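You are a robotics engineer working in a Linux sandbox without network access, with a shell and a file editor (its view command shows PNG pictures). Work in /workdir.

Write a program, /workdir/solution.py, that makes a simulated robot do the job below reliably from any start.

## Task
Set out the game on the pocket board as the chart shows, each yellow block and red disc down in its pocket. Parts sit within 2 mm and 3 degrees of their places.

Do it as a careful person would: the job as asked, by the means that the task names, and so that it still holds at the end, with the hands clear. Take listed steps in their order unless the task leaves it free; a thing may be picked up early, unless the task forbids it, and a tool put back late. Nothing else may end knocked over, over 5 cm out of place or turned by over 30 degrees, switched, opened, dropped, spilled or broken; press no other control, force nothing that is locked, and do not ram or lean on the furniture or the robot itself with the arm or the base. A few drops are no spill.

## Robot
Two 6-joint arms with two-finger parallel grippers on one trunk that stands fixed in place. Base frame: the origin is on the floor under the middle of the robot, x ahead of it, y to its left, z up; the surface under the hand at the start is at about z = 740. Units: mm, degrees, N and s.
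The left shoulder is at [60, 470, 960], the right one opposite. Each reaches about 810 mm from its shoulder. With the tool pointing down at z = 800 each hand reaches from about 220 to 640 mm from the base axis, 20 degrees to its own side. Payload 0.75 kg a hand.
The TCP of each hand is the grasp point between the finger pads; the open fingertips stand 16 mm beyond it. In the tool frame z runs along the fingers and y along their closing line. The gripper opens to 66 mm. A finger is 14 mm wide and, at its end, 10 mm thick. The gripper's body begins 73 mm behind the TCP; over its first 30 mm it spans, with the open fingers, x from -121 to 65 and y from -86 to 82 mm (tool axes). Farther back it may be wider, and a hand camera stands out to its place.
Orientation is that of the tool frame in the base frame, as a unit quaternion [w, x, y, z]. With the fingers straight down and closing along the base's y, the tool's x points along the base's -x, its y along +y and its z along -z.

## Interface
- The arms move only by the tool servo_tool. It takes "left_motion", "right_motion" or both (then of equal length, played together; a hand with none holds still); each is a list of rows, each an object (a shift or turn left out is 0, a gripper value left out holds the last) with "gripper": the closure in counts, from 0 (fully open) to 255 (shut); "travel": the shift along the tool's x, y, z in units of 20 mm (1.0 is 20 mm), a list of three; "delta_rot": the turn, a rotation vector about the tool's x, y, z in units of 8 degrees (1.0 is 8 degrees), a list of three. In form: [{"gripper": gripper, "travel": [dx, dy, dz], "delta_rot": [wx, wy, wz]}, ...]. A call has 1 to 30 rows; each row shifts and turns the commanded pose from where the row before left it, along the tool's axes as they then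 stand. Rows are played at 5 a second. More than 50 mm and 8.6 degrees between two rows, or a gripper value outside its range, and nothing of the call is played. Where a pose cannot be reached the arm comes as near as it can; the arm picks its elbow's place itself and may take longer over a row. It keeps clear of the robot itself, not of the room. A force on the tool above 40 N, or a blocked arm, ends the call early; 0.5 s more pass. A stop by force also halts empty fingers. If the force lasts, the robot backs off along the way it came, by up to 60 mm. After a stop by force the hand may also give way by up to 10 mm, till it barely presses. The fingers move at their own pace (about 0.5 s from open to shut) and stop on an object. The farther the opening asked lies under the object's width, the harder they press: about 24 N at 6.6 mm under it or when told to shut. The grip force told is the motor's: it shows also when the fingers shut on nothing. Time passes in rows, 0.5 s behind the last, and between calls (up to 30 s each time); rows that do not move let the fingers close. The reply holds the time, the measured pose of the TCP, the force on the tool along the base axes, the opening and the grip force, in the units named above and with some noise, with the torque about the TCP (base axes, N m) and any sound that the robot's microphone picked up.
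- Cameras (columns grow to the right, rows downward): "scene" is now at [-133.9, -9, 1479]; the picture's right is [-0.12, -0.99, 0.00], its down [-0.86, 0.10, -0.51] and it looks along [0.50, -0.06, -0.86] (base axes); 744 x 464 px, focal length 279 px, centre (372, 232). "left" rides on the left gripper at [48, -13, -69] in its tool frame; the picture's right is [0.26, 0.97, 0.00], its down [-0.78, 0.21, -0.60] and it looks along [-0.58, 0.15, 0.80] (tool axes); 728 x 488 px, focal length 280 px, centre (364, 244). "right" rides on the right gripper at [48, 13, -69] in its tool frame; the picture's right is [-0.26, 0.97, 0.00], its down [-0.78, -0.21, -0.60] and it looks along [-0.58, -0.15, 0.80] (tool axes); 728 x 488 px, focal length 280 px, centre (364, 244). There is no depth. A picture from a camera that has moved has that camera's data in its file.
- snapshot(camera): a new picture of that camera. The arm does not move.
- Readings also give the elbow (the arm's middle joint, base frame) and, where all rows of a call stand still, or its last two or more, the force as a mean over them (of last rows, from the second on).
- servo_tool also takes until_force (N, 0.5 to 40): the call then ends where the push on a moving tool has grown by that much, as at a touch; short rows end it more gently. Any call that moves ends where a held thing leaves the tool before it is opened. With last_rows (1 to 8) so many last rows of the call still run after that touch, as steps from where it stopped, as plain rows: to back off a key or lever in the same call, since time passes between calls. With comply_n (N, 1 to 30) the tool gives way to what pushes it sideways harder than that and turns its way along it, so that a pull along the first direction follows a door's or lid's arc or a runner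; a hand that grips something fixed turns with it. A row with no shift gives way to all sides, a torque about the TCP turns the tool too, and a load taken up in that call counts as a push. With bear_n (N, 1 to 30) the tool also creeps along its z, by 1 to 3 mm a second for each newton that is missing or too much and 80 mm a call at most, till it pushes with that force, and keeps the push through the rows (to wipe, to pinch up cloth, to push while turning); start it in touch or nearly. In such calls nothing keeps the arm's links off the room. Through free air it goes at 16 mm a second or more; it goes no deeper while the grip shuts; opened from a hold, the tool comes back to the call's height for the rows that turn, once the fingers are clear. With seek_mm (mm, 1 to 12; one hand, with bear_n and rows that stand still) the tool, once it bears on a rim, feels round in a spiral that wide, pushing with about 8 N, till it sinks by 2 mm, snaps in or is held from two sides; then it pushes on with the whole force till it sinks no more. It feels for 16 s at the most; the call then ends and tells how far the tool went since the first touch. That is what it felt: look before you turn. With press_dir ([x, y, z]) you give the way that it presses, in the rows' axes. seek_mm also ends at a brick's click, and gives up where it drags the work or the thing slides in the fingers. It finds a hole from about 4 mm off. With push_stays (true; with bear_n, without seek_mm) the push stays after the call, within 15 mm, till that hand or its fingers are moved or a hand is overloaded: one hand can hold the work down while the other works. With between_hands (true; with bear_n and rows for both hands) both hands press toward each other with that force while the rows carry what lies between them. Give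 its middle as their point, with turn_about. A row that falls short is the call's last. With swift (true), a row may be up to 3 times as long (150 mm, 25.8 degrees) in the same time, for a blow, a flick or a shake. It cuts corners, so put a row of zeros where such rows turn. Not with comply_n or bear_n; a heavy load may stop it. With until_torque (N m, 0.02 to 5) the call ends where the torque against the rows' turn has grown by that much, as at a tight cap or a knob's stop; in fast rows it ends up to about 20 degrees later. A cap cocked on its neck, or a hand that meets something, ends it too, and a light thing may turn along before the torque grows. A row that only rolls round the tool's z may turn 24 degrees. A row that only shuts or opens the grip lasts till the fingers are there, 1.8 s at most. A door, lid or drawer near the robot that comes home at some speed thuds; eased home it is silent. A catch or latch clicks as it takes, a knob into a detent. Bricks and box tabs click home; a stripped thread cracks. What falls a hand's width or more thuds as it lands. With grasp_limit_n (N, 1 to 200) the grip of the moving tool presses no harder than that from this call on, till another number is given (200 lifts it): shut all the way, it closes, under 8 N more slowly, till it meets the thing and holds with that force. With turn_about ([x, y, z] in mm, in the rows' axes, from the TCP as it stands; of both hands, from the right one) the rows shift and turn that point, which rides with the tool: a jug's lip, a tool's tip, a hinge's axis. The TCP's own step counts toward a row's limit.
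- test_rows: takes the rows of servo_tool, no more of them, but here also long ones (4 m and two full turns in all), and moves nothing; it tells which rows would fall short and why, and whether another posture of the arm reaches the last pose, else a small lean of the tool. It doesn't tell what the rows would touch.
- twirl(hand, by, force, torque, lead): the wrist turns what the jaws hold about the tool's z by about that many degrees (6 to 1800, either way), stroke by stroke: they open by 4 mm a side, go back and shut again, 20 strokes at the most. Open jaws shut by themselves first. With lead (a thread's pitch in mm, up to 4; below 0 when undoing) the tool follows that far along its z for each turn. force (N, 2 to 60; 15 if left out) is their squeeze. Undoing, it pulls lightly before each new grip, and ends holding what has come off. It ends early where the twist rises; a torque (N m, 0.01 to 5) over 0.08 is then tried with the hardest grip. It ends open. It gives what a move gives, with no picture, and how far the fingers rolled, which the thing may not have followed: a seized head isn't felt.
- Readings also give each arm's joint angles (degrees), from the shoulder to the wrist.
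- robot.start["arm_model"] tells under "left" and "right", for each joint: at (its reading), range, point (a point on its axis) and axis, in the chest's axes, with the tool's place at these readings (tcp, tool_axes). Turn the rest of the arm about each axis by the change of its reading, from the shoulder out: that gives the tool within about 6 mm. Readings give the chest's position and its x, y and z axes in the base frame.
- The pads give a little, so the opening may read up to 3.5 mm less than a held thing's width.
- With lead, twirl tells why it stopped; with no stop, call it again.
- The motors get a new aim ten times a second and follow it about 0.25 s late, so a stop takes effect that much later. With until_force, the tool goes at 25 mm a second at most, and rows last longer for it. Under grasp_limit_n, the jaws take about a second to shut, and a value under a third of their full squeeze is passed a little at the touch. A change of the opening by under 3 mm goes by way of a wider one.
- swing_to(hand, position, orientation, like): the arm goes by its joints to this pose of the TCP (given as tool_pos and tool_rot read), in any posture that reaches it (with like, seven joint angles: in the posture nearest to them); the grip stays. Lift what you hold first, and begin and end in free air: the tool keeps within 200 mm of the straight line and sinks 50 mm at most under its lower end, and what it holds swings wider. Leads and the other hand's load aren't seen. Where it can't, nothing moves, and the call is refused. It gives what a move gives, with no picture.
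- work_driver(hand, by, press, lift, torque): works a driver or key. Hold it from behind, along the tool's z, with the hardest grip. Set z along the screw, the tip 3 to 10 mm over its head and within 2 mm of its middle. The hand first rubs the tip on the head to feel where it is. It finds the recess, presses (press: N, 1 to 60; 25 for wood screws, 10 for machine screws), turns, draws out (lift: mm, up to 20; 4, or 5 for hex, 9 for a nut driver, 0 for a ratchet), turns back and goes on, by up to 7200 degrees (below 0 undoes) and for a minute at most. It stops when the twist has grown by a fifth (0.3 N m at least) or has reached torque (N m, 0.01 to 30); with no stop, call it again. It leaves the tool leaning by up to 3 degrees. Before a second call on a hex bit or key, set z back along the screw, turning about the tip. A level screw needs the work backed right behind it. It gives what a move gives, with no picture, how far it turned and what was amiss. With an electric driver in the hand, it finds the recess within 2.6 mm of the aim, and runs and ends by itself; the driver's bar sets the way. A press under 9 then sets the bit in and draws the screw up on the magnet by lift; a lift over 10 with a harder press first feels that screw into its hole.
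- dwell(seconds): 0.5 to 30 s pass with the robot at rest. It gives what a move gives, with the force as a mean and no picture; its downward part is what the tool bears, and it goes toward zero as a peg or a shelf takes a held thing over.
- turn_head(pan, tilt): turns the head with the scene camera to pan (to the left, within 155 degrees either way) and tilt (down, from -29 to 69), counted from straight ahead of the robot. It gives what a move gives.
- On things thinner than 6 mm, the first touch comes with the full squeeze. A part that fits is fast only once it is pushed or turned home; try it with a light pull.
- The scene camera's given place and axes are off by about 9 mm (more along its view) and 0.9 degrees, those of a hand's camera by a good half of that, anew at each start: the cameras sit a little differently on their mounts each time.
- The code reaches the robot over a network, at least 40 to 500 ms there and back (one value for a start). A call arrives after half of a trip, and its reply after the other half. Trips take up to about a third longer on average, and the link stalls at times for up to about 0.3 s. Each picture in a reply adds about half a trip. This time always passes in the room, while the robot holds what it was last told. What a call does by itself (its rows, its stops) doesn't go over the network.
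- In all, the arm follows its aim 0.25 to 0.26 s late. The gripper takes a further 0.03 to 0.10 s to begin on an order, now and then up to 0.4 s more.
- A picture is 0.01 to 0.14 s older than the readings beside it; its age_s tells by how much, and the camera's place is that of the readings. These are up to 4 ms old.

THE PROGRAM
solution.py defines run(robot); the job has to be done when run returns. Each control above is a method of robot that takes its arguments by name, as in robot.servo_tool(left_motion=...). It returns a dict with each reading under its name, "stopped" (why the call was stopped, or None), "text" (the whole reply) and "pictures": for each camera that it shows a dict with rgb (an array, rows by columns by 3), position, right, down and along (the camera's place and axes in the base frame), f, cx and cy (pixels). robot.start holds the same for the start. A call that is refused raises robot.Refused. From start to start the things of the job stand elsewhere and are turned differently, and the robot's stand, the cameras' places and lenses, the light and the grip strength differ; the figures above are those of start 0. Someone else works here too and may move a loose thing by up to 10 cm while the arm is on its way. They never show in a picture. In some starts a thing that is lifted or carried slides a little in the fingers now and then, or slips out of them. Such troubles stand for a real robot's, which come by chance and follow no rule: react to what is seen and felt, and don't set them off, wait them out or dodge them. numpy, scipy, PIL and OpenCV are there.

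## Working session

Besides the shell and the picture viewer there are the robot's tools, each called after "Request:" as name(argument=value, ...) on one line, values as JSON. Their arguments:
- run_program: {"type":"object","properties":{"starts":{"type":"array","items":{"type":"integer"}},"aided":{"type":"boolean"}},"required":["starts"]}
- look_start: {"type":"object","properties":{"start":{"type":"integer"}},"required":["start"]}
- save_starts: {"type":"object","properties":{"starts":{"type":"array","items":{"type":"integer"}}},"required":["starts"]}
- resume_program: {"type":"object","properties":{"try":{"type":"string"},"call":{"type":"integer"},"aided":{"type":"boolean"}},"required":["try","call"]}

Start 0 reads:
time_s: 0.0
left_tool_pos: [349.2, 48.1, 1023.8]
left_tool_rot: [-0.005, 0.002, 1.0, 0.008]
left_force: [-0.2, 0.7, 0.2]
left_ft_torque: [0.03, 0.01, -0.01]
left_gripper_width: 65.8
left_finger_force: 0.1
left_joint angles: [55.6, 34.6, 0.0, 45.7, 0.0, 100.7, 55.3]
left_elbow: [181.9, 290.9, 1172.7]
right_tool_pos: [360.6, -210.4, 1034.1]
right_tool_rot: [-0.005, -0.004, 1.0, -0.004]
right_force: [-0.5, 0.8, -0.1]
right_ft_torque: [0.01, 0.03, 0.0]
right_gripper_width: 66.0
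right_finger_force: 0.1
right_joint angles: [40.8, 7.9, 0.0, 85.0, 0.1, 87.9, 40.4]
right_elbow: [136.0, -404.3, 1249.0]
chest position: [-0.0, -0.0, 959.8]
chest axes: [[1.0, 0.0004, 0.0], [-0.0004, 1.0, 0.0], [0.0, 0.0, 1.0]]
head pan, tilt: [-7.0, 59.6]
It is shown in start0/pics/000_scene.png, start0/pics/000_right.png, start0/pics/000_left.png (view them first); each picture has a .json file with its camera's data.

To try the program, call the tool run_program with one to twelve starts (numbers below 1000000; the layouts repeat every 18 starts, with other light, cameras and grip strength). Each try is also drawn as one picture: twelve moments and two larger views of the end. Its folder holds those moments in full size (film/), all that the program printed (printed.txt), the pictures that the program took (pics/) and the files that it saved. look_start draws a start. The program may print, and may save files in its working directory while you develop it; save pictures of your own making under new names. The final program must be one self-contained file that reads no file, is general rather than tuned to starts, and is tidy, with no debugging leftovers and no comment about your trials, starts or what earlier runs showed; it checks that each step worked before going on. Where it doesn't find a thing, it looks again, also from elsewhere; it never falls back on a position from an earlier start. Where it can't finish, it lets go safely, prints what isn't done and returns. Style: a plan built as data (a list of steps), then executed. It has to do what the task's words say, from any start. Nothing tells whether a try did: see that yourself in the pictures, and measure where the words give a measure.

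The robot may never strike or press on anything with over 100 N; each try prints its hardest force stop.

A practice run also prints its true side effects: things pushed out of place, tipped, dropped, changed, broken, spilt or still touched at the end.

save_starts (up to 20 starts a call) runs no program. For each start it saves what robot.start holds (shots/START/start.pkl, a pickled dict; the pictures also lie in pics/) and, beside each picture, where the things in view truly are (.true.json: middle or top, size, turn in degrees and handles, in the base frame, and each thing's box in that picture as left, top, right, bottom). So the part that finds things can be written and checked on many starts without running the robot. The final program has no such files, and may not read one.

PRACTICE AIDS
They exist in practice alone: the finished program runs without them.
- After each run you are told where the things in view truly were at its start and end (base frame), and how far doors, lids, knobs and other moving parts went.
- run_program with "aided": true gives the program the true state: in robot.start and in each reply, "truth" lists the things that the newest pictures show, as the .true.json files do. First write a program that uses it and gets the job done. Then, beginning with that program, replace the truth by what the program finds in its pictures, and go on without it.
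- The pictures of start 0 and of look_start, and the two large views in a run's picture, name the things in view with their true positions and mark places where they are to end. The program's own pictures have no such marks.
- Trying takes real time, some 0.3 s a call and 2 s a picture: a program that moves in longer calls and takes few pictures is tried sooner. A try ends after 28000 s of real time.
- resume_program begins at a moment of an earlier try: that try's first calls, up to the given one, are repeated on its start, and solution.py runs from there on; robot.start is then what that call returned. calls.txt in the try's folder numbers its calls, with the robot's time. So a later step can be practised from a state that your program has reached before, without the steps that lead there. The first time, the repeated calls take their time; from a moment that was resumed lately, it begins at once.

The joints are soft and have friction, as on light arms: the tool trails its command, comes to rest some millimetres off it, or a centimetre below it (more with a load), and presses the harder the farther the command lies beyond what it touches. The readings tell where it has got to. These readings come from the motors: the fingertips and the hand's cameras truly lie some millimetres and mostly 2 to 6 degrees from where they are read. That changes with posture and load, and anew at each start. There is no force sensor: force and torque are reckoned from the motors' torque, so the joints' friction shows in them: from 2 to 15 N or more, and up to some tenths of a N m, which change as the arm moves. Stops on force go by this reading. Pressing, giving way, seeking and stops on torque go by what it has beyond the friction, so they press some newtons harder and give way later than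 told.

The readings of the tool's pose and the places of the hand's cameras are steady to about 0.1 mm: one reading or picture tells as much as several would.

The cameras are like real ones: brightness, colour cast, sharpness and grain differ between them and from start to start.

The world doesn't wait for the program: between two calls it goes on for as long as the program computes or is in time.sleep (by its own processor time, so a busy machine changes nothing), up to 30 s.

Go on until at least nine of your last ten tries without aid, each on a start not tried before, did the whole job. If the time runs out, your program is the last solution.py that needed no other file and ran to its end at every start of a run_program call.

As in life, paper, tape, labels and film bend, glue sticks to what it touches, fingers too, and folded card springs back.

```bash
cd /workdir; ls -laR . | head -50; cat start0/pics/*.json; nproc; free -g; python3 -c "import cv2, scipy, numpy, sys; print(cv2.__version__, scipy.__version__, numpy.__version__, sys.version)"
```

```text
.:
total 16
drwxr-xr-x  4 agent agent 4096 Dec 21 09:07 .
drwxr-xr-x 22 root  root  4096 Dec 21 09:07 ..
drwxr-xr-x  2 agent agent 4096 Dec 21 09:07 pics
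drwxr-xr-x  3 agent agent 4096 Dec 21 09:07 start0

./pics:
total 8
drwxr-xr-x 2 agent agent 4096 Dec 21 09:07 .
drwxr-xr-x 4 agent agent 4096 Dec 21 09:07 ..

./start0:
total 12
drwxr-xr-x 3 agent agent 4096 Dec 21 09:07 .
drwxr-xr-x 4 agent agent 4096 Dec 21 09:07 ..
drwxr-xr-x 2 agent agent 4096 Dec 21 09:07 pics

./start0/pics:
total 1336
drwxr-xr-x 2 agent agent   4096 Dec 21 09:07 .
drwxr-xr-x 3 agent agent   4096 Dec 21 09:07 ..
-rw-r--r-- 1 agent agent    193 Jan  1  1970 000_left.json
-rw-r--r-- 1 agent agent 442513 Jan  1  1970 000_left.png
-rw-r--r-- 1 agent agent    197 Jan  1  1970 000_right.json
-rw-r--r-- 1 agent agent 418587 Jan  1  1970 000_right.png
-rw-r--r-- 1 agent agent    196 Jan  1  1970 000_scene.json
-rw-r--r-- 1 agent agent 478891 Jan  1  1970 000_scene.png
{"position": [301.1, 34.0, 1093.5], "right": [-0.2526, 0.9674, 0.018], "down": [0.782, 0.1931, 0.5926], "along": [0.5699, 0.1638, -0.8052], "f": 279.7, "cx": 364.0, "cy": 244.0, "age_s": 0.107}{"position": [314.4, -197.8, 1103.2], "right": [0.2499, 0.9682, -0.01], "down": [0.7833, -0.1961, 0.5899], "along": [0.5692, -0.1552, -0.8075], "f": 279.7, "cx": 364.0, "cy": 244.0, "age_s": 0.116}{"position": [-133.9, -9.0, 1479.0], "right": [-0.1216, -0.9926, 0.0], "down": [-0.856, 0.1049, -0.5062], "along": [0.5024, -0.0616, -0.8624], "f": 279.4, "cx": 372.0, "cy": 232.0, "age_s": 0.126}2
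               total        used        free      shared  buff/cache   available
Mem:               3           0           3           0           0           3
Swap:              0           0           0
4.12.0 1.16.1 2.3.5 3.13.15 (main, Aug  5 2026, 12:25:43) [GCC 15.3.0]
```

View /workdir/start0/pics/000_scene.png

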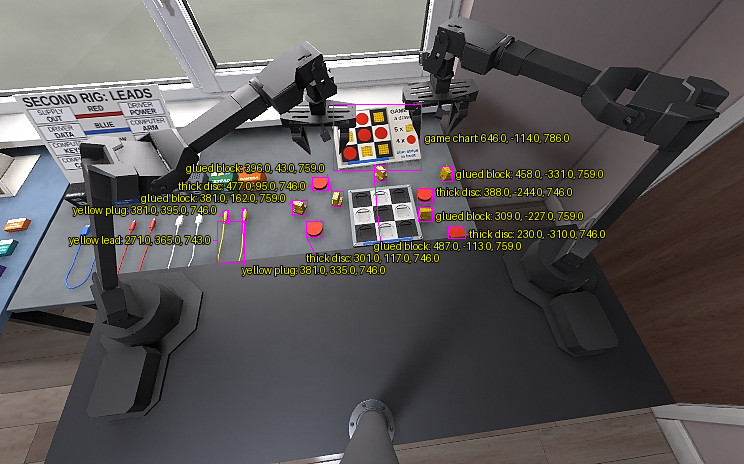

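View /workdir/start0/pics/000_right.png

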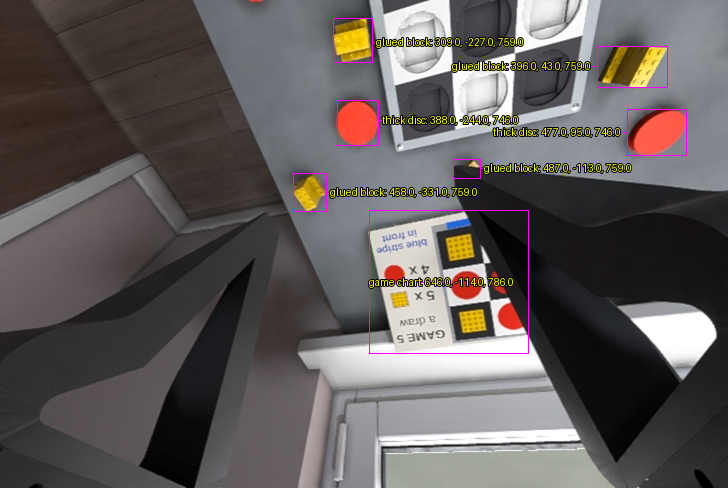

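View /workdir/start0/pics/000_left.png

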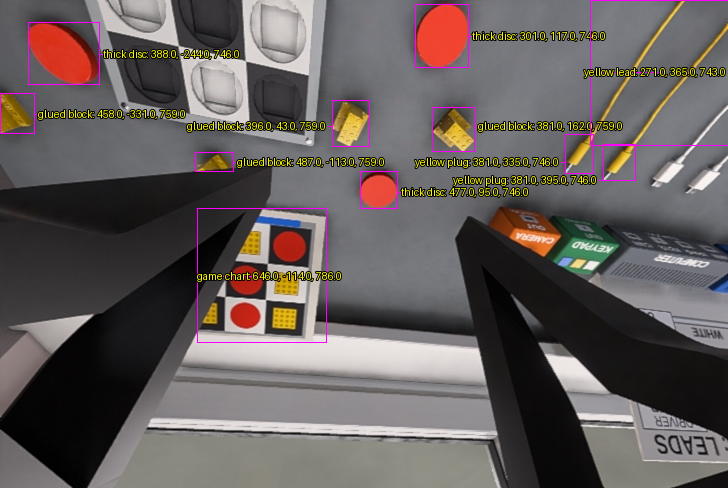

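Request:
save_starts(starts=[0,1,2,3,4,5,6,7,8,9,10,11,12,13,14,15,16,17])

```text
shots/0: start.pkl, pics/000_scene.true.json, pics/000_right.true.json, pics/000_left.true.json
shots/1: start.pkl, pics/000_scene.true.json, pics/000_right.true.json, pics/000_left.true.json
shots/2: start.pkl, pics/000_scene.true.json, pics/000_right.true.json, pics/000_left.true.json
shots/3: start.pkl, pics/000_scene.true.json, pics/000_right.true.json, pics/000_left.true.json
shots/4: start.pkl, pics/000_scene.true.json, pics/000_right.true.json, pics/000_left.true.json
shots/5: start.pkl, pics/000_scene.true.json, pics/000_right.true.json, pics/000_left.true.json
shots/6: start.pkl, pics/000_scene.true.json, pics/000_right.true.json, pics/000_left.true.json
shots/7: start.pkl, pics/000_scene.true.json, pics/000_right.true.json, pics/000_left.true.json
shots/8: start.pkl, pics/000_scene.true.json, pics/000_right.true.json, pics/000_left.true.json
shots/9: start.pkl, pics/000_scene.true.json, pics/000_right.true.json, pics/000_left.true.json
shots/10: start.pkl, pics/000_scene.true.json, pics/000_right.true.json, pics/000_left.true.json
shots/11: start.pkl, pics/000_scene.true.json, pics/000_right.true.json, pics/000_left.true.json
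shots/12: start.pkl, pics/000_scene.true.json, pics/000_right.true.json, pics/000_left.true.json
shots/13: start.pkl, pics/000_scene.true.json, pics/000_right.true.json, pics/000_left.true.json
shots/14: start.pkl, pics/000_scene.true.json, pics/000_right.true.json, pics/000_left.true.json
shots/15: start.pkl, pics/000_scene.true.json, pics/000_right.true.json, pics/000_left.true.json
shots/16: start.pkl, pics/000_scene.true.json, pics/000_right.true.json, pics/000_left.true.json
shots/17: start.pkl, pics/000_scene.true.json, pics/000_right.true.json, pics/000_left.true.json
```

```bash
cd /workdir; ls shots/0 shots/0/pics; cat shots/0/pics/000_scene.true.json; echo; python3 -c "
import pickle
s=pickle.load(open('shots/0/start.pkl','rb'))
for k,v in s.items():
    if k=='pictures':
        for c,p in v.items(): print(c,{a:(b if a!='rgb' else b.shape) for a,b in p.items()})
    else: print(k,repr(v))
"
```

```text
shots/0:
pics
start.pkl

shots/0/pics:
000_left.json
000_left.png
000_left.true.json
000_right.json
000_right.png
000_right.true.json
000_scene.json
000_scene.png
000_scene.true.json
{"time_s": 0.0, "things": [{"name": "glued block", "centre": [458.0, -331.0, 759.0], "size": [32.0, 32.0, 38.0], "yaw": -166.0, "tilt": 0, "foot_top_z": [740.0, 778.0], "box": [439, 166, 452, 181]}, {"name": "thick disc", "centre": [388.0, -244.0, 746.0], "size": [49.0, 49.0, 12.0], "yaw": 50.0, "tilt": 0, "foot_top_z": [740.0, 752.0], "box": [417, 188, 432, 202]}, {"name": "glued block", "centre": [381.0, 162.0, 759.0], "size": [32.0, 32.0, 38.0], "yaw": 64.0, "tilt": 0, "foot_top_z": [740.0, 778.0], "box": [292, 200, 307, 215]}, {"name": "glued block", "centre": [487.0, -113.0, 759.0], "size": [32.0, 32.0, 38.0], "yaw": 36.0, "tilt": 0, "foot_top_z": [740.0, 778.0], "box": [374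, 165, 387, 181]}, {"name": "thick disc", "centre": [230.0, -310.0, 746.0], "size": [49.0, 49.0, 12.0], "yaw": 17.0, "tilt": 0, "foot_top_z": [740.0, 752.0], "box": [448, 226, 465, 238]}, {"name": "thick disc", "centre": [477.0, 95.0, 746.0], "size": [49.0, 49.0, 12.0], "yaw": -68.0, "tilt": 0, "foot_top_z": [740.0, 752.0], "box": [312, 177, 328, 190]}, {"name": "thick disc", "centre": [301.0, 117.0, 746.0], "size": [49.0, 49.0, 12.0], "yaw": 173.0, "tilt": 0, "foot_top_z": [740.0, 752.0], "box": [306, 221, 323, 237]}, {"name": "glued block", "centre": [309.0, -227.0, 759.0], "size": [32.0, 32.0, 38.0], "yaw": 87.0, "tilt": 0, "foot_top_z": [740.0, 778.0], "box": [418, 207, 432, 221]}, {"name": "glued block", "centre": [396.0, 43.0, 759.0], "size": [32.0, 32.0, 38.0], "yaw": -17.0, "tilt": 0, "foot_top_z": [740.0, 778.0], "box": [331, 191, 343, 207]}, {"name": "game chart", "centre": [646.0, -114.0, 786.0], "size": [297.0, 213.0, 92.0], "yaw": -88.0, "tilt": 0, "foot_top_z": [740.0, 832.0], "box": [333, 104, 421, 170]}, {"name": "yellow plug", "centre": [381.0, 335.0, 746.0], "size": [12.0, 12.0, 50.0], "yaw": -90.0, "tilt": 90, "foot_top_z": [740.0, 752.0], "box": [242, 208, 247, 222]}, {"name": "yellow lead", "centre": [271.0, 365.0, 743.0], "corners": [[207.0, 389.0, 742.0], [210.0, 344.0, 742.0], [357.0, 335.0, 746.0], [357.0, 395.0, 746.0]], "top_z": 746.0, "box": [217, 221, 244, 263]}, {"name": "yellow plug", "centre": [381.0, 395.0, 746.0], "size": [12.0, 12.0, 50.0], "yaw": -90.0, "tilt": 90, "foot_top_z": [740.0, 752.0], "box": [223, 210, 228, 223]}]}
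stopped None
text 'time_s: 0.0\nleft_tool_pos: [349.2, 48.1, 1023.8]\nleft_tool_rot: [-0.005, 0.002, 1.0, 0.008]\nleft_force: [-0.2, 0.7, 0.2]\nleft_ft_torque: [0.03, 0.01, -0.01]\nleft_gripper_width: 65.8\nleft_finger_force: 0.1\nleft_joint angles: [55.6, 34.6, 0.0, 45.7, 0.0, 100.7, 55.3]\nleft_elbow: [181.9, 290.9, 1172.7]\nright_tool_pos: [360.6, -210.4, 1034.1]\nright_tool_rot: [-0.005, -0.004, 1.0, -0.004]\nright_force: [-0.5, 0.8, -0.1]\nright_ft_torque: [0.01, 0.03, 0.0]\nright_gripper_width: 66.0\nright_finger_force: 0.1\nright_joint angles: [40.8, 7.9, 0.0, 85.0, 0.1, 87.9, 40.4]\nright_elbow: [136.0, -404.3, 1249.0]\nchest position: [-0.0, -0.0, 959.8]\nchest axes: [[1.0, 0.0004, 0.0], [-0.0004, 1.0, 0.0], [0.0, 0.0, 1.0]]\nhead pan, tilt: [-7.0, 59.6]'
time_s 0.0
left_tool_pos [349.2, 48.1, 1023.8]
left_tool_rot [-0.005, 0.002, 1.0, 0.008]
left_force [-0.2, 0.7, 0.2]
left_ft_torque [0.03, 0.01, -0.01]
left_gripper_width 65.8
left_finger_force 0.1
left_joint angles [55.6, 34.6, 0.0, 45.7, 0.0, 100.7, 55.3]
left_elbow [181.9, 290.9, 1172.7]
right_tool_pos [360.6, -210.4, 1034.1]
right_tool_rot [-0.005, -0.004, 1.0, -0.004]
right_force [-0.5, 0.8, -0.1]
right_ft_torque [0.01, 0.03, 0.0]
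right_gripper_width 66.0
right_finger_force 0.1
right_joint angles [40.8, 7.9, 0.0, 85.0, 0.1, 87.9, 40.4]
right_elbow [136.0, -404.3, 1249.0]
chest position [-0.0, -0.0, 959.8]
chest axes [[1.0, 0.0004, 0.0], [-0.0004, 1.0, 0.0], [0.0, 0.0, 1.0]]
head pan, tilt [-7.0, 59.6]
scene {'position': array([-133.9,   -9. , 1479. ]), 'right': array([-0.1216, -0.9926,  0.    ]), 'down': array([-0.856 ,  0.1049, -0.5062]), 'along': array([ 0.5024, -0.0616, -0.8624]), 'f': 279.4, 'cx': 372.0, 'cy': 232.0, 'age_s': 0.126, 'rgb': (464, 744, 3)}
right {'position': array([ 314.4, -197.8, 1103.2]), 'right': array([ 0.2499,  0.9682, -0.01  ]), 'down': array([ 0.7833, -0.1961,  0.5899]), 'along': array([ 0.5692, -0.1552, -0.8075]), 'f': 279.7, 'cx': 364.0, 'cy': 244.0, 'age_s': 0.116, 'rgb': (488, 728, 3)}
left {'position': array([ 301.1,   34. , 1093.5]), 'right': array([-0.2526,  0.9674,  0.018 ]), 'down': array([0.782 , 0.1931, 0.5926]), 'along': array([ 0.5699,  0.1638, -0.8052]), 'f': 279.7, 'cx': 364.0, 'cy': 244.0, 'age_s': 0.107, 'rgb': (488, 728, 3)}
arm_model {'left': {'at': [55.58, 34.61, 0.0, 45.73, 0.02, 100.73, 55.34], 'range': [[-175.0, 175.0], [-104.0, 70.0], [0.0, 0.0], [2.0, 178.0], [-175.0, 175.0], [-105.0, 126.0], [-175.0, 175.0]], 'point': [[60.0, 470.0, -48.0], [60.0, 470.0, 0.0], [60.0, 470.0, 0.0], [184.0, 289.0, 213.1], [295.4, 126.4, 246.7], [351.2, 45.0, 263.5], [350.0, 46.6, 158.7]], 'axis': [[0.0, 0.0, -1.0], [0.825, 0.5652, 0.0], [0.0, 0.0, 0.0], [0.825, 0.5652, 0.0], [-0.5572, 0.8132, -0.1679], [0.825, 0.5652, -0.0003], [0.0108, -0.0152, 0.9998]], 'slides': [False, False, False, False, False, False, False], 'tcp': [349.1, 48.1, 63.8], 'tool_axes': [[-0.9999, 0.0034, 0.01], [0.0036, 0.9999, 0.0152], [-0.01, 0.0152, -0.9998]]}, 'right': {'at': [40.77, 7.88, 0.0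, 85.02, 0.09, 87.93, 40.37], 'range': [[-175.0, 175.0], [-104.0, 70.0], [0.0, 0.0], [2.0, 178.0], [-175.0, 175.0], [-105.0, 126.0], [-175.0, 175.0]], 'point': [[60.0, -470.0, -48.0], [60.0, -470.0, 0.0], [60.0, -470.0, 0.0], [135.8, -404.6, 289.0], [287.1, -274.2, 278.9], [362.7, -209.0, 273.8], [361.4, -209.8, 169.1]], 'axis': [[0.0, 0.0, 1.0], [-0.6531, 0.7573, 0.0], [0.0, 0.0, 0.0], [-0.6531, 0.7573, 0.0], [0.7563, 0.6522, -0.0506], [-0.653, 0.7574, 0.0016], [-0.012, -0.0082, -0.9999]], 'slides': [False, False, False, False, False, False, False], 'tcp': [360.4, -210.6, 74.1], 'tool_axes': [[-0.9999, -0.0061, 0.0113], [-0.0062, 0.9999, -0.0082], [-0.0112, -0.0082, -0.9999]]}}
```

```bash
cd /workdir; cat > show.py <<'E'
import pickle,json,numpy as np
from PIL import Image
for s in range(18):
    S=pickle.load(open(f'shots/{s}/start.pkl','rb'))
    T={}
    for c in ['scene','left','right']:
        for t in json.load(open(f'shots/{s}/pics/000_{c}.true.json'))['things']:
            T[(t['name'],tuple(t['centre']))]=t
    print('==',s,S['left_tool_pos'],S['right_tool_pos'],S['head pan, tilt'],S['chest position'],S['pictures']['scene']['f'],S['pictures']['left']['f'],S['pictures']['scene']['position'])
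    for k,t in sorted(T.items()):
        print('   ',t['name'],t['centre'],t.get('size'),t.get('yaw'),t.get('tilt'))
for g in range(3):
    im=Image.new('RGB',(744*2,464*3))
    for i in range(6):
        S=pickle.load(open(f'shots/{g*6+i}/start.pkl','rb'))
        im.paste(Image.fromarray(S['pictures']['scene']['rgb']),(744*(i%2),464*(i//2)))
    im.save(f'/tmp/m{g}.png')
E
python3 show.py
```

```text
== 0 [349.2, 48.1, 1023.8] [360.6, -210.4, 1034.1] [-7.0, 59.6] [-0.0, -0.0, 959.8] 279.4 279.7 [-133.9   -9.  1479. ]
    game chart [646.0, -114.0, 786.0] [297.0, 213.0, 92.0] -88.0 0
    glued block [309.0, -227.0, 759.0] [32.0, 32.0, 38.0] 87.0 0
    glued block [381.0, 162.0, 759.0] [32.0, 32.0, 38.0] 64.0 0
    glued block [396.0, 43.0, 759.0] [32.0, 32.0, 38.0] -17.0 0
    glued block [458.0, -331.0, 759.0] [32.0, 32.0, 38.0] -166.0 0
    glued block [487.0, -113.0, 759.0] [32.0, 32.0, 38.0] 36.0 0
    thick disc [230.0, -310.0, 746.0] [49.0, 49.0, 12.0] 17.0 0
    thick disc [301.0, 117.0, 746.0] [49.0, 49.0, 12.0] 173.0 0
    thick disc [388.0, -244.0, 746.0] [49.0, 49.0, 12.0] 50.0 0
    thick disc [477.0, 95.0, 746.0] [49.0, 49.0, 12.0] -68.0 0
    yellow lead [271.0, 365.0, 743.0] None None None
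    yellow plug [381.0, 335.0, 746.0] [12.0, 12.0, 50.0] -90.0 90
    yellow plug [381.0, 395.0, 746.0] [12.0, 12.0, 50.0] -90.0 90
== 1 [341.8, 87.3, 1021.0] [354.8, -219.5, 1017.4] [-0.3, 65.1] [0.2, 0.1, 960.1] 331.5 279.7 [-1.4100e+02 -4.0000e-01  1.4723e+03]
    game chart [645.0, -141.0, 786.0] [297.0, 213.0, 92.0] -92.0 0
    glued block [392.0, 87.0, 759.0] [32.0, 32.0, 38.0] -100.0 0
    glued block [456.0, 43.0, 759.0] [32.0, 32.0, 38.0] -66.0 0
    glued block [480.0, -167.0, 759.0] [32.0, 32.0, 38.0] -15.0 0
    glued block [483.0, -41.0, 759.0] [32.0, 32.0, 38.0] -29.0 0
    glued block [523.0, -331.0, 759.0] [32.0, 32.0, 38.0] -176.0 0
    thick disc [279.0, 175.0, 746.0] [49.0, 49.0, 12.0] 45.0 0
    thick disc [307.0, -271.0, 746.0] [49.0, 49.0, 12.0] 86.0 0
    thick disc [393.0, 205.0, 746.0] [49.0, 49.0, 12.0] 156.0 0
    thick disc [409.0, -279.0, 746.0] [49.0, 49.0, 12.0] 102.0 0
    yellow lead [271.0, 365.0, 743.0] None None None
    yellow plug [381.0, 335.0, 746.0] [12.0, 12.0, 50.0] -90.0 90
    yellow plug [381.0, 395.0, 746.0] [12.0, 12.0, 50.0] -90.0 90
== 2 [347.7, 56.3, 994.1] [392.5, -296.6, 1017.4] [-8.1, 58.8] [0.0, 0.0, 960.0] 278.4 279.7 [-133.1  -10.5 1480.1]
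    game chart [653.0, -83.0, 786.0] [297.0, 213.0, 92.0] -88.0 0
    glued block [372.0, 212.0, 759.0] [32.0, 32.0, 38.0] -101.0 0
    glued block [464.0, -101.0, 759.0] [32.0, 32.0, 38.0] 170.0 0
    glued block [470.0, 52.0, 759.0] [32.0, 32.0, 38.0] -126.0 0
    glued block [490.0, -256.0, 759.0] [32.0, 32.0, 38.0] -117.0 0
    glued block [497.0, -189.0, 759.0] [32.0, 32.0, 38.0] -109.0 0
    thick disc [389.0, 32.0, 746.0] [49.0, 49.0, 12.0] 119.0 0
    thick disc [408.0, -234.0, 746.0] [49.0, 49.0, 12.0] -124.0 0
    thick disc [467.0, -16.0, 746.0] [49.0, 49.0, 12.0] -1.0 0
    thick disc [585.0, -284.0, 746.0] [49.0, 49.0, 12.0] -14.0 0
    yellow lead [271.0, 365.0, 743.0] None None None
    yellow plug [381.0, 335.0, 746.0] [12.0, 12.0, 50.0] -90.0 90
    yellow plug [381.0, 395.0, 746.0] [12.0, 12.0, 50.0] -90.0 90
== 3 [288.7, -5.5, 1045.7] [396.0, -444.1, 985.2] [-10.2, 50.1] [0.2, 0.1, 960.0] 312.9 279.7 [-123.2  -15.  1492.2]
    game chart [638.0, -152.0, 786.0] [297.0, 213.0, 92.0] -92.0 0
    glued block [287.0, 53.0, 759.0] [32.0, 32.0, 38.0] -171.0 0
    glued block [355.0, -398.0, 759.0] [32.0, 32.0, 38.0] -33.0 0
    glued block [366.0, -301.0, 759.0] [32.0, 32.0, 38.0] 81.0 0
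    glued block [402.0, 7.0, 759.0] [32.0, 32.0, 38.0] 50.0 0
    glued block [542.0, -371.0, 759.0] [32.0, 32.0, 38.0] -175.0 0
    thick disc [270.0, -320.0, 746.0] [49.0, 49.0, 12.0] -170.0 0
    thick disc [296.0, 140.0, 746.0] [49.0, 49.0, 12.0] 79.0 0
    thick disc [446.0, -328.0, 746.0] [49.0, 49.0, 12.0] -126.0 0
    thick disc [539.0, 71.0, 746.0] [49.0, 49.0, 12.0] -126.0 0
    yellow lead [271.0, 315.0, 743.0] None None None
    yellow plug [381.0, 285.0, 746.0] [12.0, 12.0, 50.0] -90.0 90
== 4 [284.8, 44.0, 1066.1] [446.6, -348.9, 971.4] [10.1, 48.2] [-0.0, -0.2, 960.0] 369.1 279.7 [-121.2   15.3 1495. ]
    game chart [741.0, -119.0, 786.0] [297.0, 213.0, 92.0] -86.0 0
    glued block [473.0, 201.0, 759.0] [32.0, 32.0, 38.0] 78.0 0
    glued block [474.0, -334.0, 759.0] [32.0, 32.0, 38.0] 35.0 0
    glued block [578.0, 25.0, 759.0] [32.0, 32.0, 38.0] 36.0 0
    glued block [582.0, -83.0, 759.0] [32.0, 32.0, 38.0] 83.0 0
    glued block [686.0, 76.0, 759.0] [32.0, 32.0, 38.0] 37.0 0
    thick disc [346.0, 121.0, 746.0] [49.0, 49.0, 12.0] 153.0 0
    thick disc [424.0, -229.0, 746.0] [49.0, 49.0, 12.0] -174.0 0
    thick disc [522.0, -247.0, 746.0] [49.0, 49.0, 12.0] 16.0 0
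    thick disc [602.0, -339.0, 746.0] [49.0, 49.0, 12.0] -125.0 0
== 5 [327.5, 132.0, 1021.8] [381.6, -167.5, 988.3] [1.9, 53.1] [0.1, 0.1, 960.0] 369.1 279.7 [-125.3    2.7 1487.8]
    game chart [703.0, -55.0, 786.0] [297.0, 213.0, 92.0] -90.0 0
    glued block [283.0, -198.0, 759.0] [32.0, 32.0, 38.0] 34.0 0
    glued block [326.0, 238.0, 759.0] [32.0, 32.0, 38.0] -150.0 0
    glued block [433.0, 135.0, 759.0] [32.0, 32.0, 38.0] 30.0 0
    glued block [517.0, 76.0, 759.0] [32.0, 32.0, 38.0] -102.0 0
    glued block [525.0, -5.0, 759.0] [32.0, 32.0, 38.0] 108.0 0
    thick disc [268.0, -269.0, 746.0] [49.0, 49.0, 12.0] -173.0 0
    thick disc [331.0, 124.0, 746.0] [49.0, 49.0, 12.0] 31.0 0
    thick disc [510.0, -249.0, 746.0] [49.0, 49.0, 12.0] 17.0 0
    thick disc [583.0, 180.0, 746.0] [49.0, 49.0, 12.0] -80.0 0
    yellow lead [321.0, 415.0, 743.0] None None None
    yellow plug [431.0, 385.0, 746.0] [12.0, 12.0, 50.0] -90.0 90
    yellow plug [431.0, 445.0, 746.0] [12.0, 12.0, 50.0] -90.0 90
== 6 [328.0, 130.5, 1032.5] [327.7, -130.4, 1030.9] [-6.1, 61.2] [-0.0, 0.1, 959.8] 334.3 279.7 [-136.    -7.6 1476.9]
    glued block [327.0, -206.0, 759.0] [32.0, 32.0, 38.0] -131.0 0
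    glued block [499.0, 158.0, 759.0] [32.0, 32.0, 38.0] 40.0 0
    glued block [555.0, 320.0, 759.0] [32.0, 32.0, 38.0] 22.0 0
    glued block [586.0, -98.0, 759.0] [32.0, 32.0, 38.0] 13.0 0
    glued block [610.0, 208.0, 759.0] [32.0, 32.0, 38.0] 170.0 0
    thick disc [379.0, 143.0, 746.0] [49.0, 49.0, 12.0] 38.0 0
    thick disc [452.0, 260.0, 746.0] [49.0, 49.0, 12.0] -178.0 0
    thick disc [458.0, -189.0, 746.0] [49.0, 49.0, 12.0] -171.0 0
    thick disc [558.0, -10.0, 746.0] [49.0, 49.0, 12.0] -135.0 0
    yellow lead [371.0, 465.0, 743.0] None None None
    yellow plug [481.0, 435.0, 746.0] [12.0, 12.0, 50.0] -90.0 90
== 7 [277.6, 81.3, 1074.1] [304.8, -178.6, 1070.0] [15.4, 56.9] [0.1, -0.1, 960.0] 314.5 279.7 [-132.6   20.4 1482.6]
    glued block [376.0, 197.0, 759.0] [32.0, 32.0, 38.0] -54.0 0
    glued block [413.0, -250.0, 759.0] [32.0, 32.0, 38.0] -2.0 0
    glued block [427.0, 134.0, 759.0] [32.0, 32.0, 38.0] 46.0 0
    glued block [524.0, 16.0, 759.0] [32.0, 32.0, 38.0] 172.0 0
    glued block [535.0, -88.0, 759.0] [32.0, 32.0, 38.0] 154.0 0
    thick disc [298.0, -251.0, 746.0] [49.0, 49.0, 12.0] 119.0 0
    thick disc [337.0, 129.0, 746.0] [49.0, 49.0, 12.0] -173.0 0
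    thick disc [523.0, 154.0, 746.0] [49.0, 49.0, 12.0] 49.0 0
    thick disc [626.0, -257.0, 746.0] [49.0, 49.0, 12.0] 12.0 0
== 8 [324.5, 138.0, 1020.3] [318.5, -152.8, 1056.0] [-0.2, 55.0] [0.0, 0.1, 959.9] 323.6 279.7 [-1.2750e+02 -2.0000e-01  1.4852e+03]
    glued block [465.0, 214.0, 759.0] [32.0, 32.0, 38.0] 137.0 0
    glued block [469.0, -205.0, 759.0] [32.0, 32.0, 38.0] 79.0 0
    glued block [518.0, -29.0, 759.0] [32.0, 32.0, 38.0] -151.0 0
    glued block [528.0, -147.0, 759.0] [32.0, 32.0, 38.0] 62.0 0
    glued block [532.0, 57.0, 759.0] [32.0, 32.0, 38.0] 85.0 0
    thick disc [263.0, -231.0, 746.0] [49.0, 49.0, 12.0] 63.0 0
    thick disc [399.0, 125.0, 746.0] [49.0, 49.0, 12.0] 163.0 0
    thick disc [424.0, -274.0, 746.0] [49.0, 49.0, 12.0] -95.0 0
    thick disc [601.0, 89.0, 746.0] [49.0, 49.0, 12.0] -42.0 0
    yellow lead [321.0, 415.0, 743.0] None None None
    yellow plug [431.0, 385.0, 746.0] [12.0, 12.0, 50.0] -90.0 90
    yellow plug [431.0, 445.0, 746.0] [12.0, 12.0, 50.0] -90.0 90
== 9 [351.4, 18.6, 971.1] [395.5, -450.1, 1038.0] [-14.8, 65.8] [0.0, -0.2, 960.1] 277.7 279.7 [-144.2  -16.7 1471.5]
    game chart [652.0, -53.0, 786.0] [297.0, 213.0, 92.0] -93.0 0
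    glued block [424.0, -298.0, 759.0] [32.0, 32.0, 38.0] 68.0 0
    glued block [465.0, -93.0, 759.0] [32.0, 32.0, 38.0] 80.0 0
    glued block [473.0, 117.0, 759.0] [32.0, 32.0, 38.0] -67.0 0
    glued block [482.0, -179.0, 759.0] [32.0, 32.0, 38.0] 38.0 0
    glued block [540.0, -275.0, 759.0] [32.0, 32.0, 38.0] -27.0 0
    thick disc [263.0, -367.0, 746.0] [49.0, 49.0, 12.0] 56.0 0
    thick disc [264.0, 74.0, 746.0] [49.0, 49.0, 12.0] -147.0 0
    thick disc [361.0, -254.0, 746.0] [49.0, 49.0, 12.0] 0.0 0
    thick disc [444.0, 46.0, 746.0] [49.0, 49.0, 12.0] -33.0 0
    yellow lead [271.0, 365.0, 743.0] None None None
    yellow plug [381.0, 335.0, 746.0] [12.0, 12.0, 50.0] -90.0 90
    yellow plug [381.0, 395.0, 746.0] [12.0, 12.0, 50.0] -90.0 90
== 10 [336.1, 105.0, 990.3] [388.2, -150.3, 950.6] [0.0, 45.7] [-0.0, 0.1, 960.1] 378.1 279.7 [-117.3    0.  1498.9]
    game chart [710.0, -57.0, 786.0] [297.0, 213.0, 92.0] -85.0 0
    glued block [381.0, 137.0, 759.0] [32.0, 32.0, 38.0] 82.0 0
    glued block [458.0, 186.0, 759.0] [32.0, 32.0, 38.0] -2.0 0
    glued block [518.0, 109.0, 759.0] [32.0, 32.0, 38.0] 151.0 0
    glued block [520.0, -241.0, 759.0] [32.0, 32.0, 38.0] 42.0 0
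    glued block [604.0, 154.0, 759.0] [32.0, 32.0, 38.0] 82.0 0
    thick disc [277.0, -234.0, 746.0] [49.0, 49.0, 12.0] -130.0 0
    thick disc [280.0, 129.0, 746.0] [49.0, 49.0, 12.0] 158.0 0
    thick disc [442.0, -246.0, 746.0] [49.0, 49.0, 12.0] 66.0 0
    thick disc [509.0, -51.0, 746.0] [49.0, 49.0, 12.0] -149.0 0
    yellow lead [321.0, 415.0, 743.0] None None None
    yellow plug [431.0, 385.0, 746.0] [12.0, 12.0, 50.0] -90.0 90
    yellow plug [431.0, 445.0, 746.0] [12.0, 12.0, 50.0] -90.0 90
== 11 [349.6, 39.2, 986.8] [437.1, -284.6, 1020.5] [-20.0, 60.8] [-0.1, 0.0, 960.0] 341.0 279.7 [-139.5  -24.6 1477.4]
    glued block [298.0, -256.0, 759.0] [32.0, 32.0, 38.0] -85.0 0
    glued block [328.0, 152.0, 759.0] [32.0, 32.0, 38.0] -116.0 0
    glued block [575.0, 73.0, 759.0] [32.0, 32.0, 38.0] 171.0 0
    glued block [583.0, -94.0, 759.0] [32.0, 32.0, 38.0] -102.0 0
    glued block [594.0, -169.0, 759.0] [32.0, 32.0, 38.0] -34.0 0
    thick disc [437.0, -276.0, 746.0] [49.0, 49.0, 12.0] -30.0 0
    thick disc [483.0, 49.0, 746.0] [49.0, 49.0, 12.0] -41.0 0
    thick disc [524.0, 169.0, 746.0] [49.0, 49.0, 12.0] -143.0 0
    thick disc [652.0, -255.0, 746.0] [49.0, 49.0, 12.0] -74.0 0
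    yellow lead [371.0, 365.0, 743.0] None None None
    yellow plug [481.0, 335.0, 746.0] [12.0, 12.0, 50.0] -90.0 90
== 12 [283.3, 53.6, 1050.4] [347.2, -231.7, 1073.9] [-1.1, 46.1] [0.1, 0.1, 960.0] 321.9 279.7 [-117.7   -1.8 1498.3]
    glued block [323.0, 113.0, 759.0] [32.0, 32.0, 38.0] -91.0 0
    glued block [395.0, 101.0, 759.0] [32.0, 32.0, 38.0] 130.0 0
    glued block [500.0, -274.0, 759.0] [32.0, 32.0, 38.0] -18.0 0
    glued block [525.0, 226.0, 759.0] [32.0, 32.0, 38.0] -9.0 0
    glued block [586.0, -250.0, 759.0] [32.0, 32.0, 38.0] -64.0 0
    thick disc [398.0, 212.0, 746.0] [49.0, 49.0, 12.0] 12.0 0
    thick disc [425.0, -231.0, 746.0] [49.0, 49.0, 12.0] -9.0 0
    thick disc [499.0, 87.0, 746.0] [49.0, 49.0, 12.0] 29.0 0
    thick disc [515.0, -207.0, 746.0] [49.0, 49.0, 12.0] -70.0 0
== 13 [364.7, 201.7, 1031.7] [320.4, -148.3, 1036.1] [-11.0, 38.7] [0.0, 0.0, 960.0] 276.8 279.7 [-113.   -18.3 1510.2]
    glued block [369.0, -239.0, 759.0] [32.0, 32.0, 38.0] -165.0 0
    glued block [427.0, -172.0, 759.0] [32.0, 32.0, 38.0] 151.0 0
    glued block [491.0, -148.0, 759.0] [32.0, 32.0, 38.0] 172.0 0
    glued block [536.0, 256.0, 759.0] [32.0, 32.0, 38.0] -13.0 0
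    glued block [612.0, 129.0, 759.0] [32.0, 32.0, 38.0] -76.0 0
    thick disc [354.0, -166.0, 746.0] [49.0, 49.0, 12.0] -123.0 0
    thick disc [440.0, 194.0, 746.0] [49.0, 49.0, 12.0] 76.0 0
    thick disc [590.0, -15.0, 746.0] [49.0, 49.0, 12.0] -168.0 0
    thick disc [618.0, -192.0, 746.0] [49.0, 49.0, 12.0] 7.0 0
    yellow lead [371.0, 465.0, 743.0] None None None
    yellow plug [481.0, 435.0, 746.0] [12.0, 12.0, 50.0] -90.0 90
    yellow plug [481.0, 495.0, 746.0] [12.0, 12.0, 50.0] -90.0 90
== 14 [284.9, 46.1, 1041.1] [368.5, -355.2, 1018.8] [-28.3, 52.1] [0.1, -0.0, 960.0] 357.1 279.7 [-134.   -39.2 1489.3]
    glued block [316.0, 117.0, 759.0] [32.0, 32.0, 38.0] 22.0 0
    glued block [416.0, -404.0, 759.0] [32.0, 32.0, 38.0] -113.0 0
    glued block [502.0, 26.0, 759.0] [32.0, 32.0, 38.0] -10.0 0
    glued block [591.0, -143.0, 759.0] [32.0, 32.0, 38.0] -85.0 0
    glued block [598.0, -321.0, 759.0] [32.0, 32.0, 38.0] -161.0 0
    thick disc [346.0, -311.0, 746.0] [49.0, 49.0, 12.0] -115.0 0
    thick disc [357.0, 6.0, 746.0] [49.0, 49.0, 12.0] 3.0 0
    thick disc [499.0, -332.0, 746.0] [49.0, 49.0, 12.0] 154.0 0
    thick disc [568.0, 2.0, 746.0] [49.0, 49.0, 12.0] 3.0 0
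    yellow lead [371.0, 315.0, 743.0] None None None
    yellow plug [481.0, 285.0, 746.0] [12.0, 12.0, 50.0] -90.0 90
== 15 [362.9, 206.6, 1034.0] [323.3, -141.4, 1045.0] [14.2, 60.2] [0.1, 0.0, 959.9] 373.7 279.7 [-136.5   17.9 1478.2]
    glued block [306.0, 308.0, 759.0] [32.0, 32.0, 38.0] -41.0 0
    glued block [469.0, -188.0, 759.0] [32.0, 32.0, 38.0] -72.0 0
    glued block [492.0, -93.0, 759.0] [32.0, 32.0, 38.0] 71.0 0
    glued block [529.0, 38.0, 759.0] [32.0, 32.0, 38.0] -152.0 0
    glued block [534.0, -174.0, 759.0] [32.0, 32.0, 38.0] -45.0 0
    thick disc [326.0, -166.0, 746.0] [49.0, 49.0, 12.0] -143.0 0
    thick disc [367.0, -81.0, 746.0] [49.0, 49.0, 12.0] -95.0 0
    thick disc [455.0, 247.0, 746.0] [49.0, 49.0, 12.0] 142.0 0
    thick disc [575.0, 240.0, 746.0] [49.0, 49.0, 12.0] 90.0 0
    yellow lead [321.0, 515.0, 743.0] None None None
    yellow plug [431.0, 485.0, 746.0] [12.0, 12.0, 50.0] -90.0 90
    yellow plug [431.0, 545.0, 746.0] [12.0, 12.0, 50.0] -90.0 90
== 16 [342.2, 85.0, 1019.2] [389.3, -248.5, 998.4] [-12.3, 43.3] [-0.1, -0.2, 960.1] 295.0 279.7 [-117.1  -19.5 1502.8]
    game chart [735.0, -76.0, 786.0] [297.0, 213.0, 92.0] -91.0 0
    glued block [413.0, 133.0, 759.0] [32.0, 32.0, 38.0] 51.0 0
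    glued block [454.0, -338.0, 759.0] [32.0, 32.0, 38.0] -34.0 0
    glued block [521.0, -330.0, 759.0] [32.0, 32.0, 38.0] -52.0 0
    glued block [571.0, 55.0, 759.0] [32.0, 32.0, 38.0] 74.0 0
    glued block [585.0, -38.0, 759.0] [32.0, 32.0, 38.0] 138.0 0
    thick disc [324.0, 131.0, 746.0] [49.0, 49.0, 12.0] 6.0 0
    thick disc [373.0, -284.0, 746.0] [49.0, 49.0, 12.0] -37.0 0
    thick disc [520.0, -257.0, 746.0] [49.0, 49.0, 12.0] -18.0 0
    thick disc [551.0, 197.0, 746.0] [49.0, 49.0, 12.0] -124.0 0
    yellow lead [371.0, 365.0, 743.0] None None None
    yellow plug [481.0, 335.0, 746.0] [12.0, 12.0, 50.0] -90.0 90
    yellow plug [481.0, 395.0, 746.0] [12.0, 12.0, 50.0] -90.0 90
== 17 [276.6, 84.0, 1049.7] [439.5, -282.8, 1021.3] [-4.0, 48.6] [-0.0, -0.0, 959.9] 297.3 279.7 [-120.5   -6.2 1494.5]
    game chart [691.0, -38.0, 786.0] [297.0, 213.0, 92.0] -90.0 0
    glued block [406.0, -210.0, 759.0] [32.0, 32.0, 38.0] -165.0 0
    glued block [452.0, 92.0, 759.0] [32.0, 32.0, 38.0] -136.0 0
    glued block [484.0, 255.0, 759.0] [32.0, 32.0, 38.0] -171.0 0
    glued block [545.0, 120.0, 759.0] [32.0, 32.0, 38.0] 67.0 0
    glued block [632.0, -229.0, 759.0] [32.0, 32.0, 38.0] -14.0 0
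    thick disc [276.0, -211.0, 746.0] [49.0, 49.0, 12.0] -171.0 0
    thick disc [332.0, 127.0, 746.0] [49.0, 49.0, 12.0] 101.0 0
    thick disc [360.0, 225.0, 746.0] [49.0, 49.0, 12.0] -177.0 0
    thick disc [516.0, -222.0, 746.0] [49.0, 49.0, 12.0] -146.0 0
```

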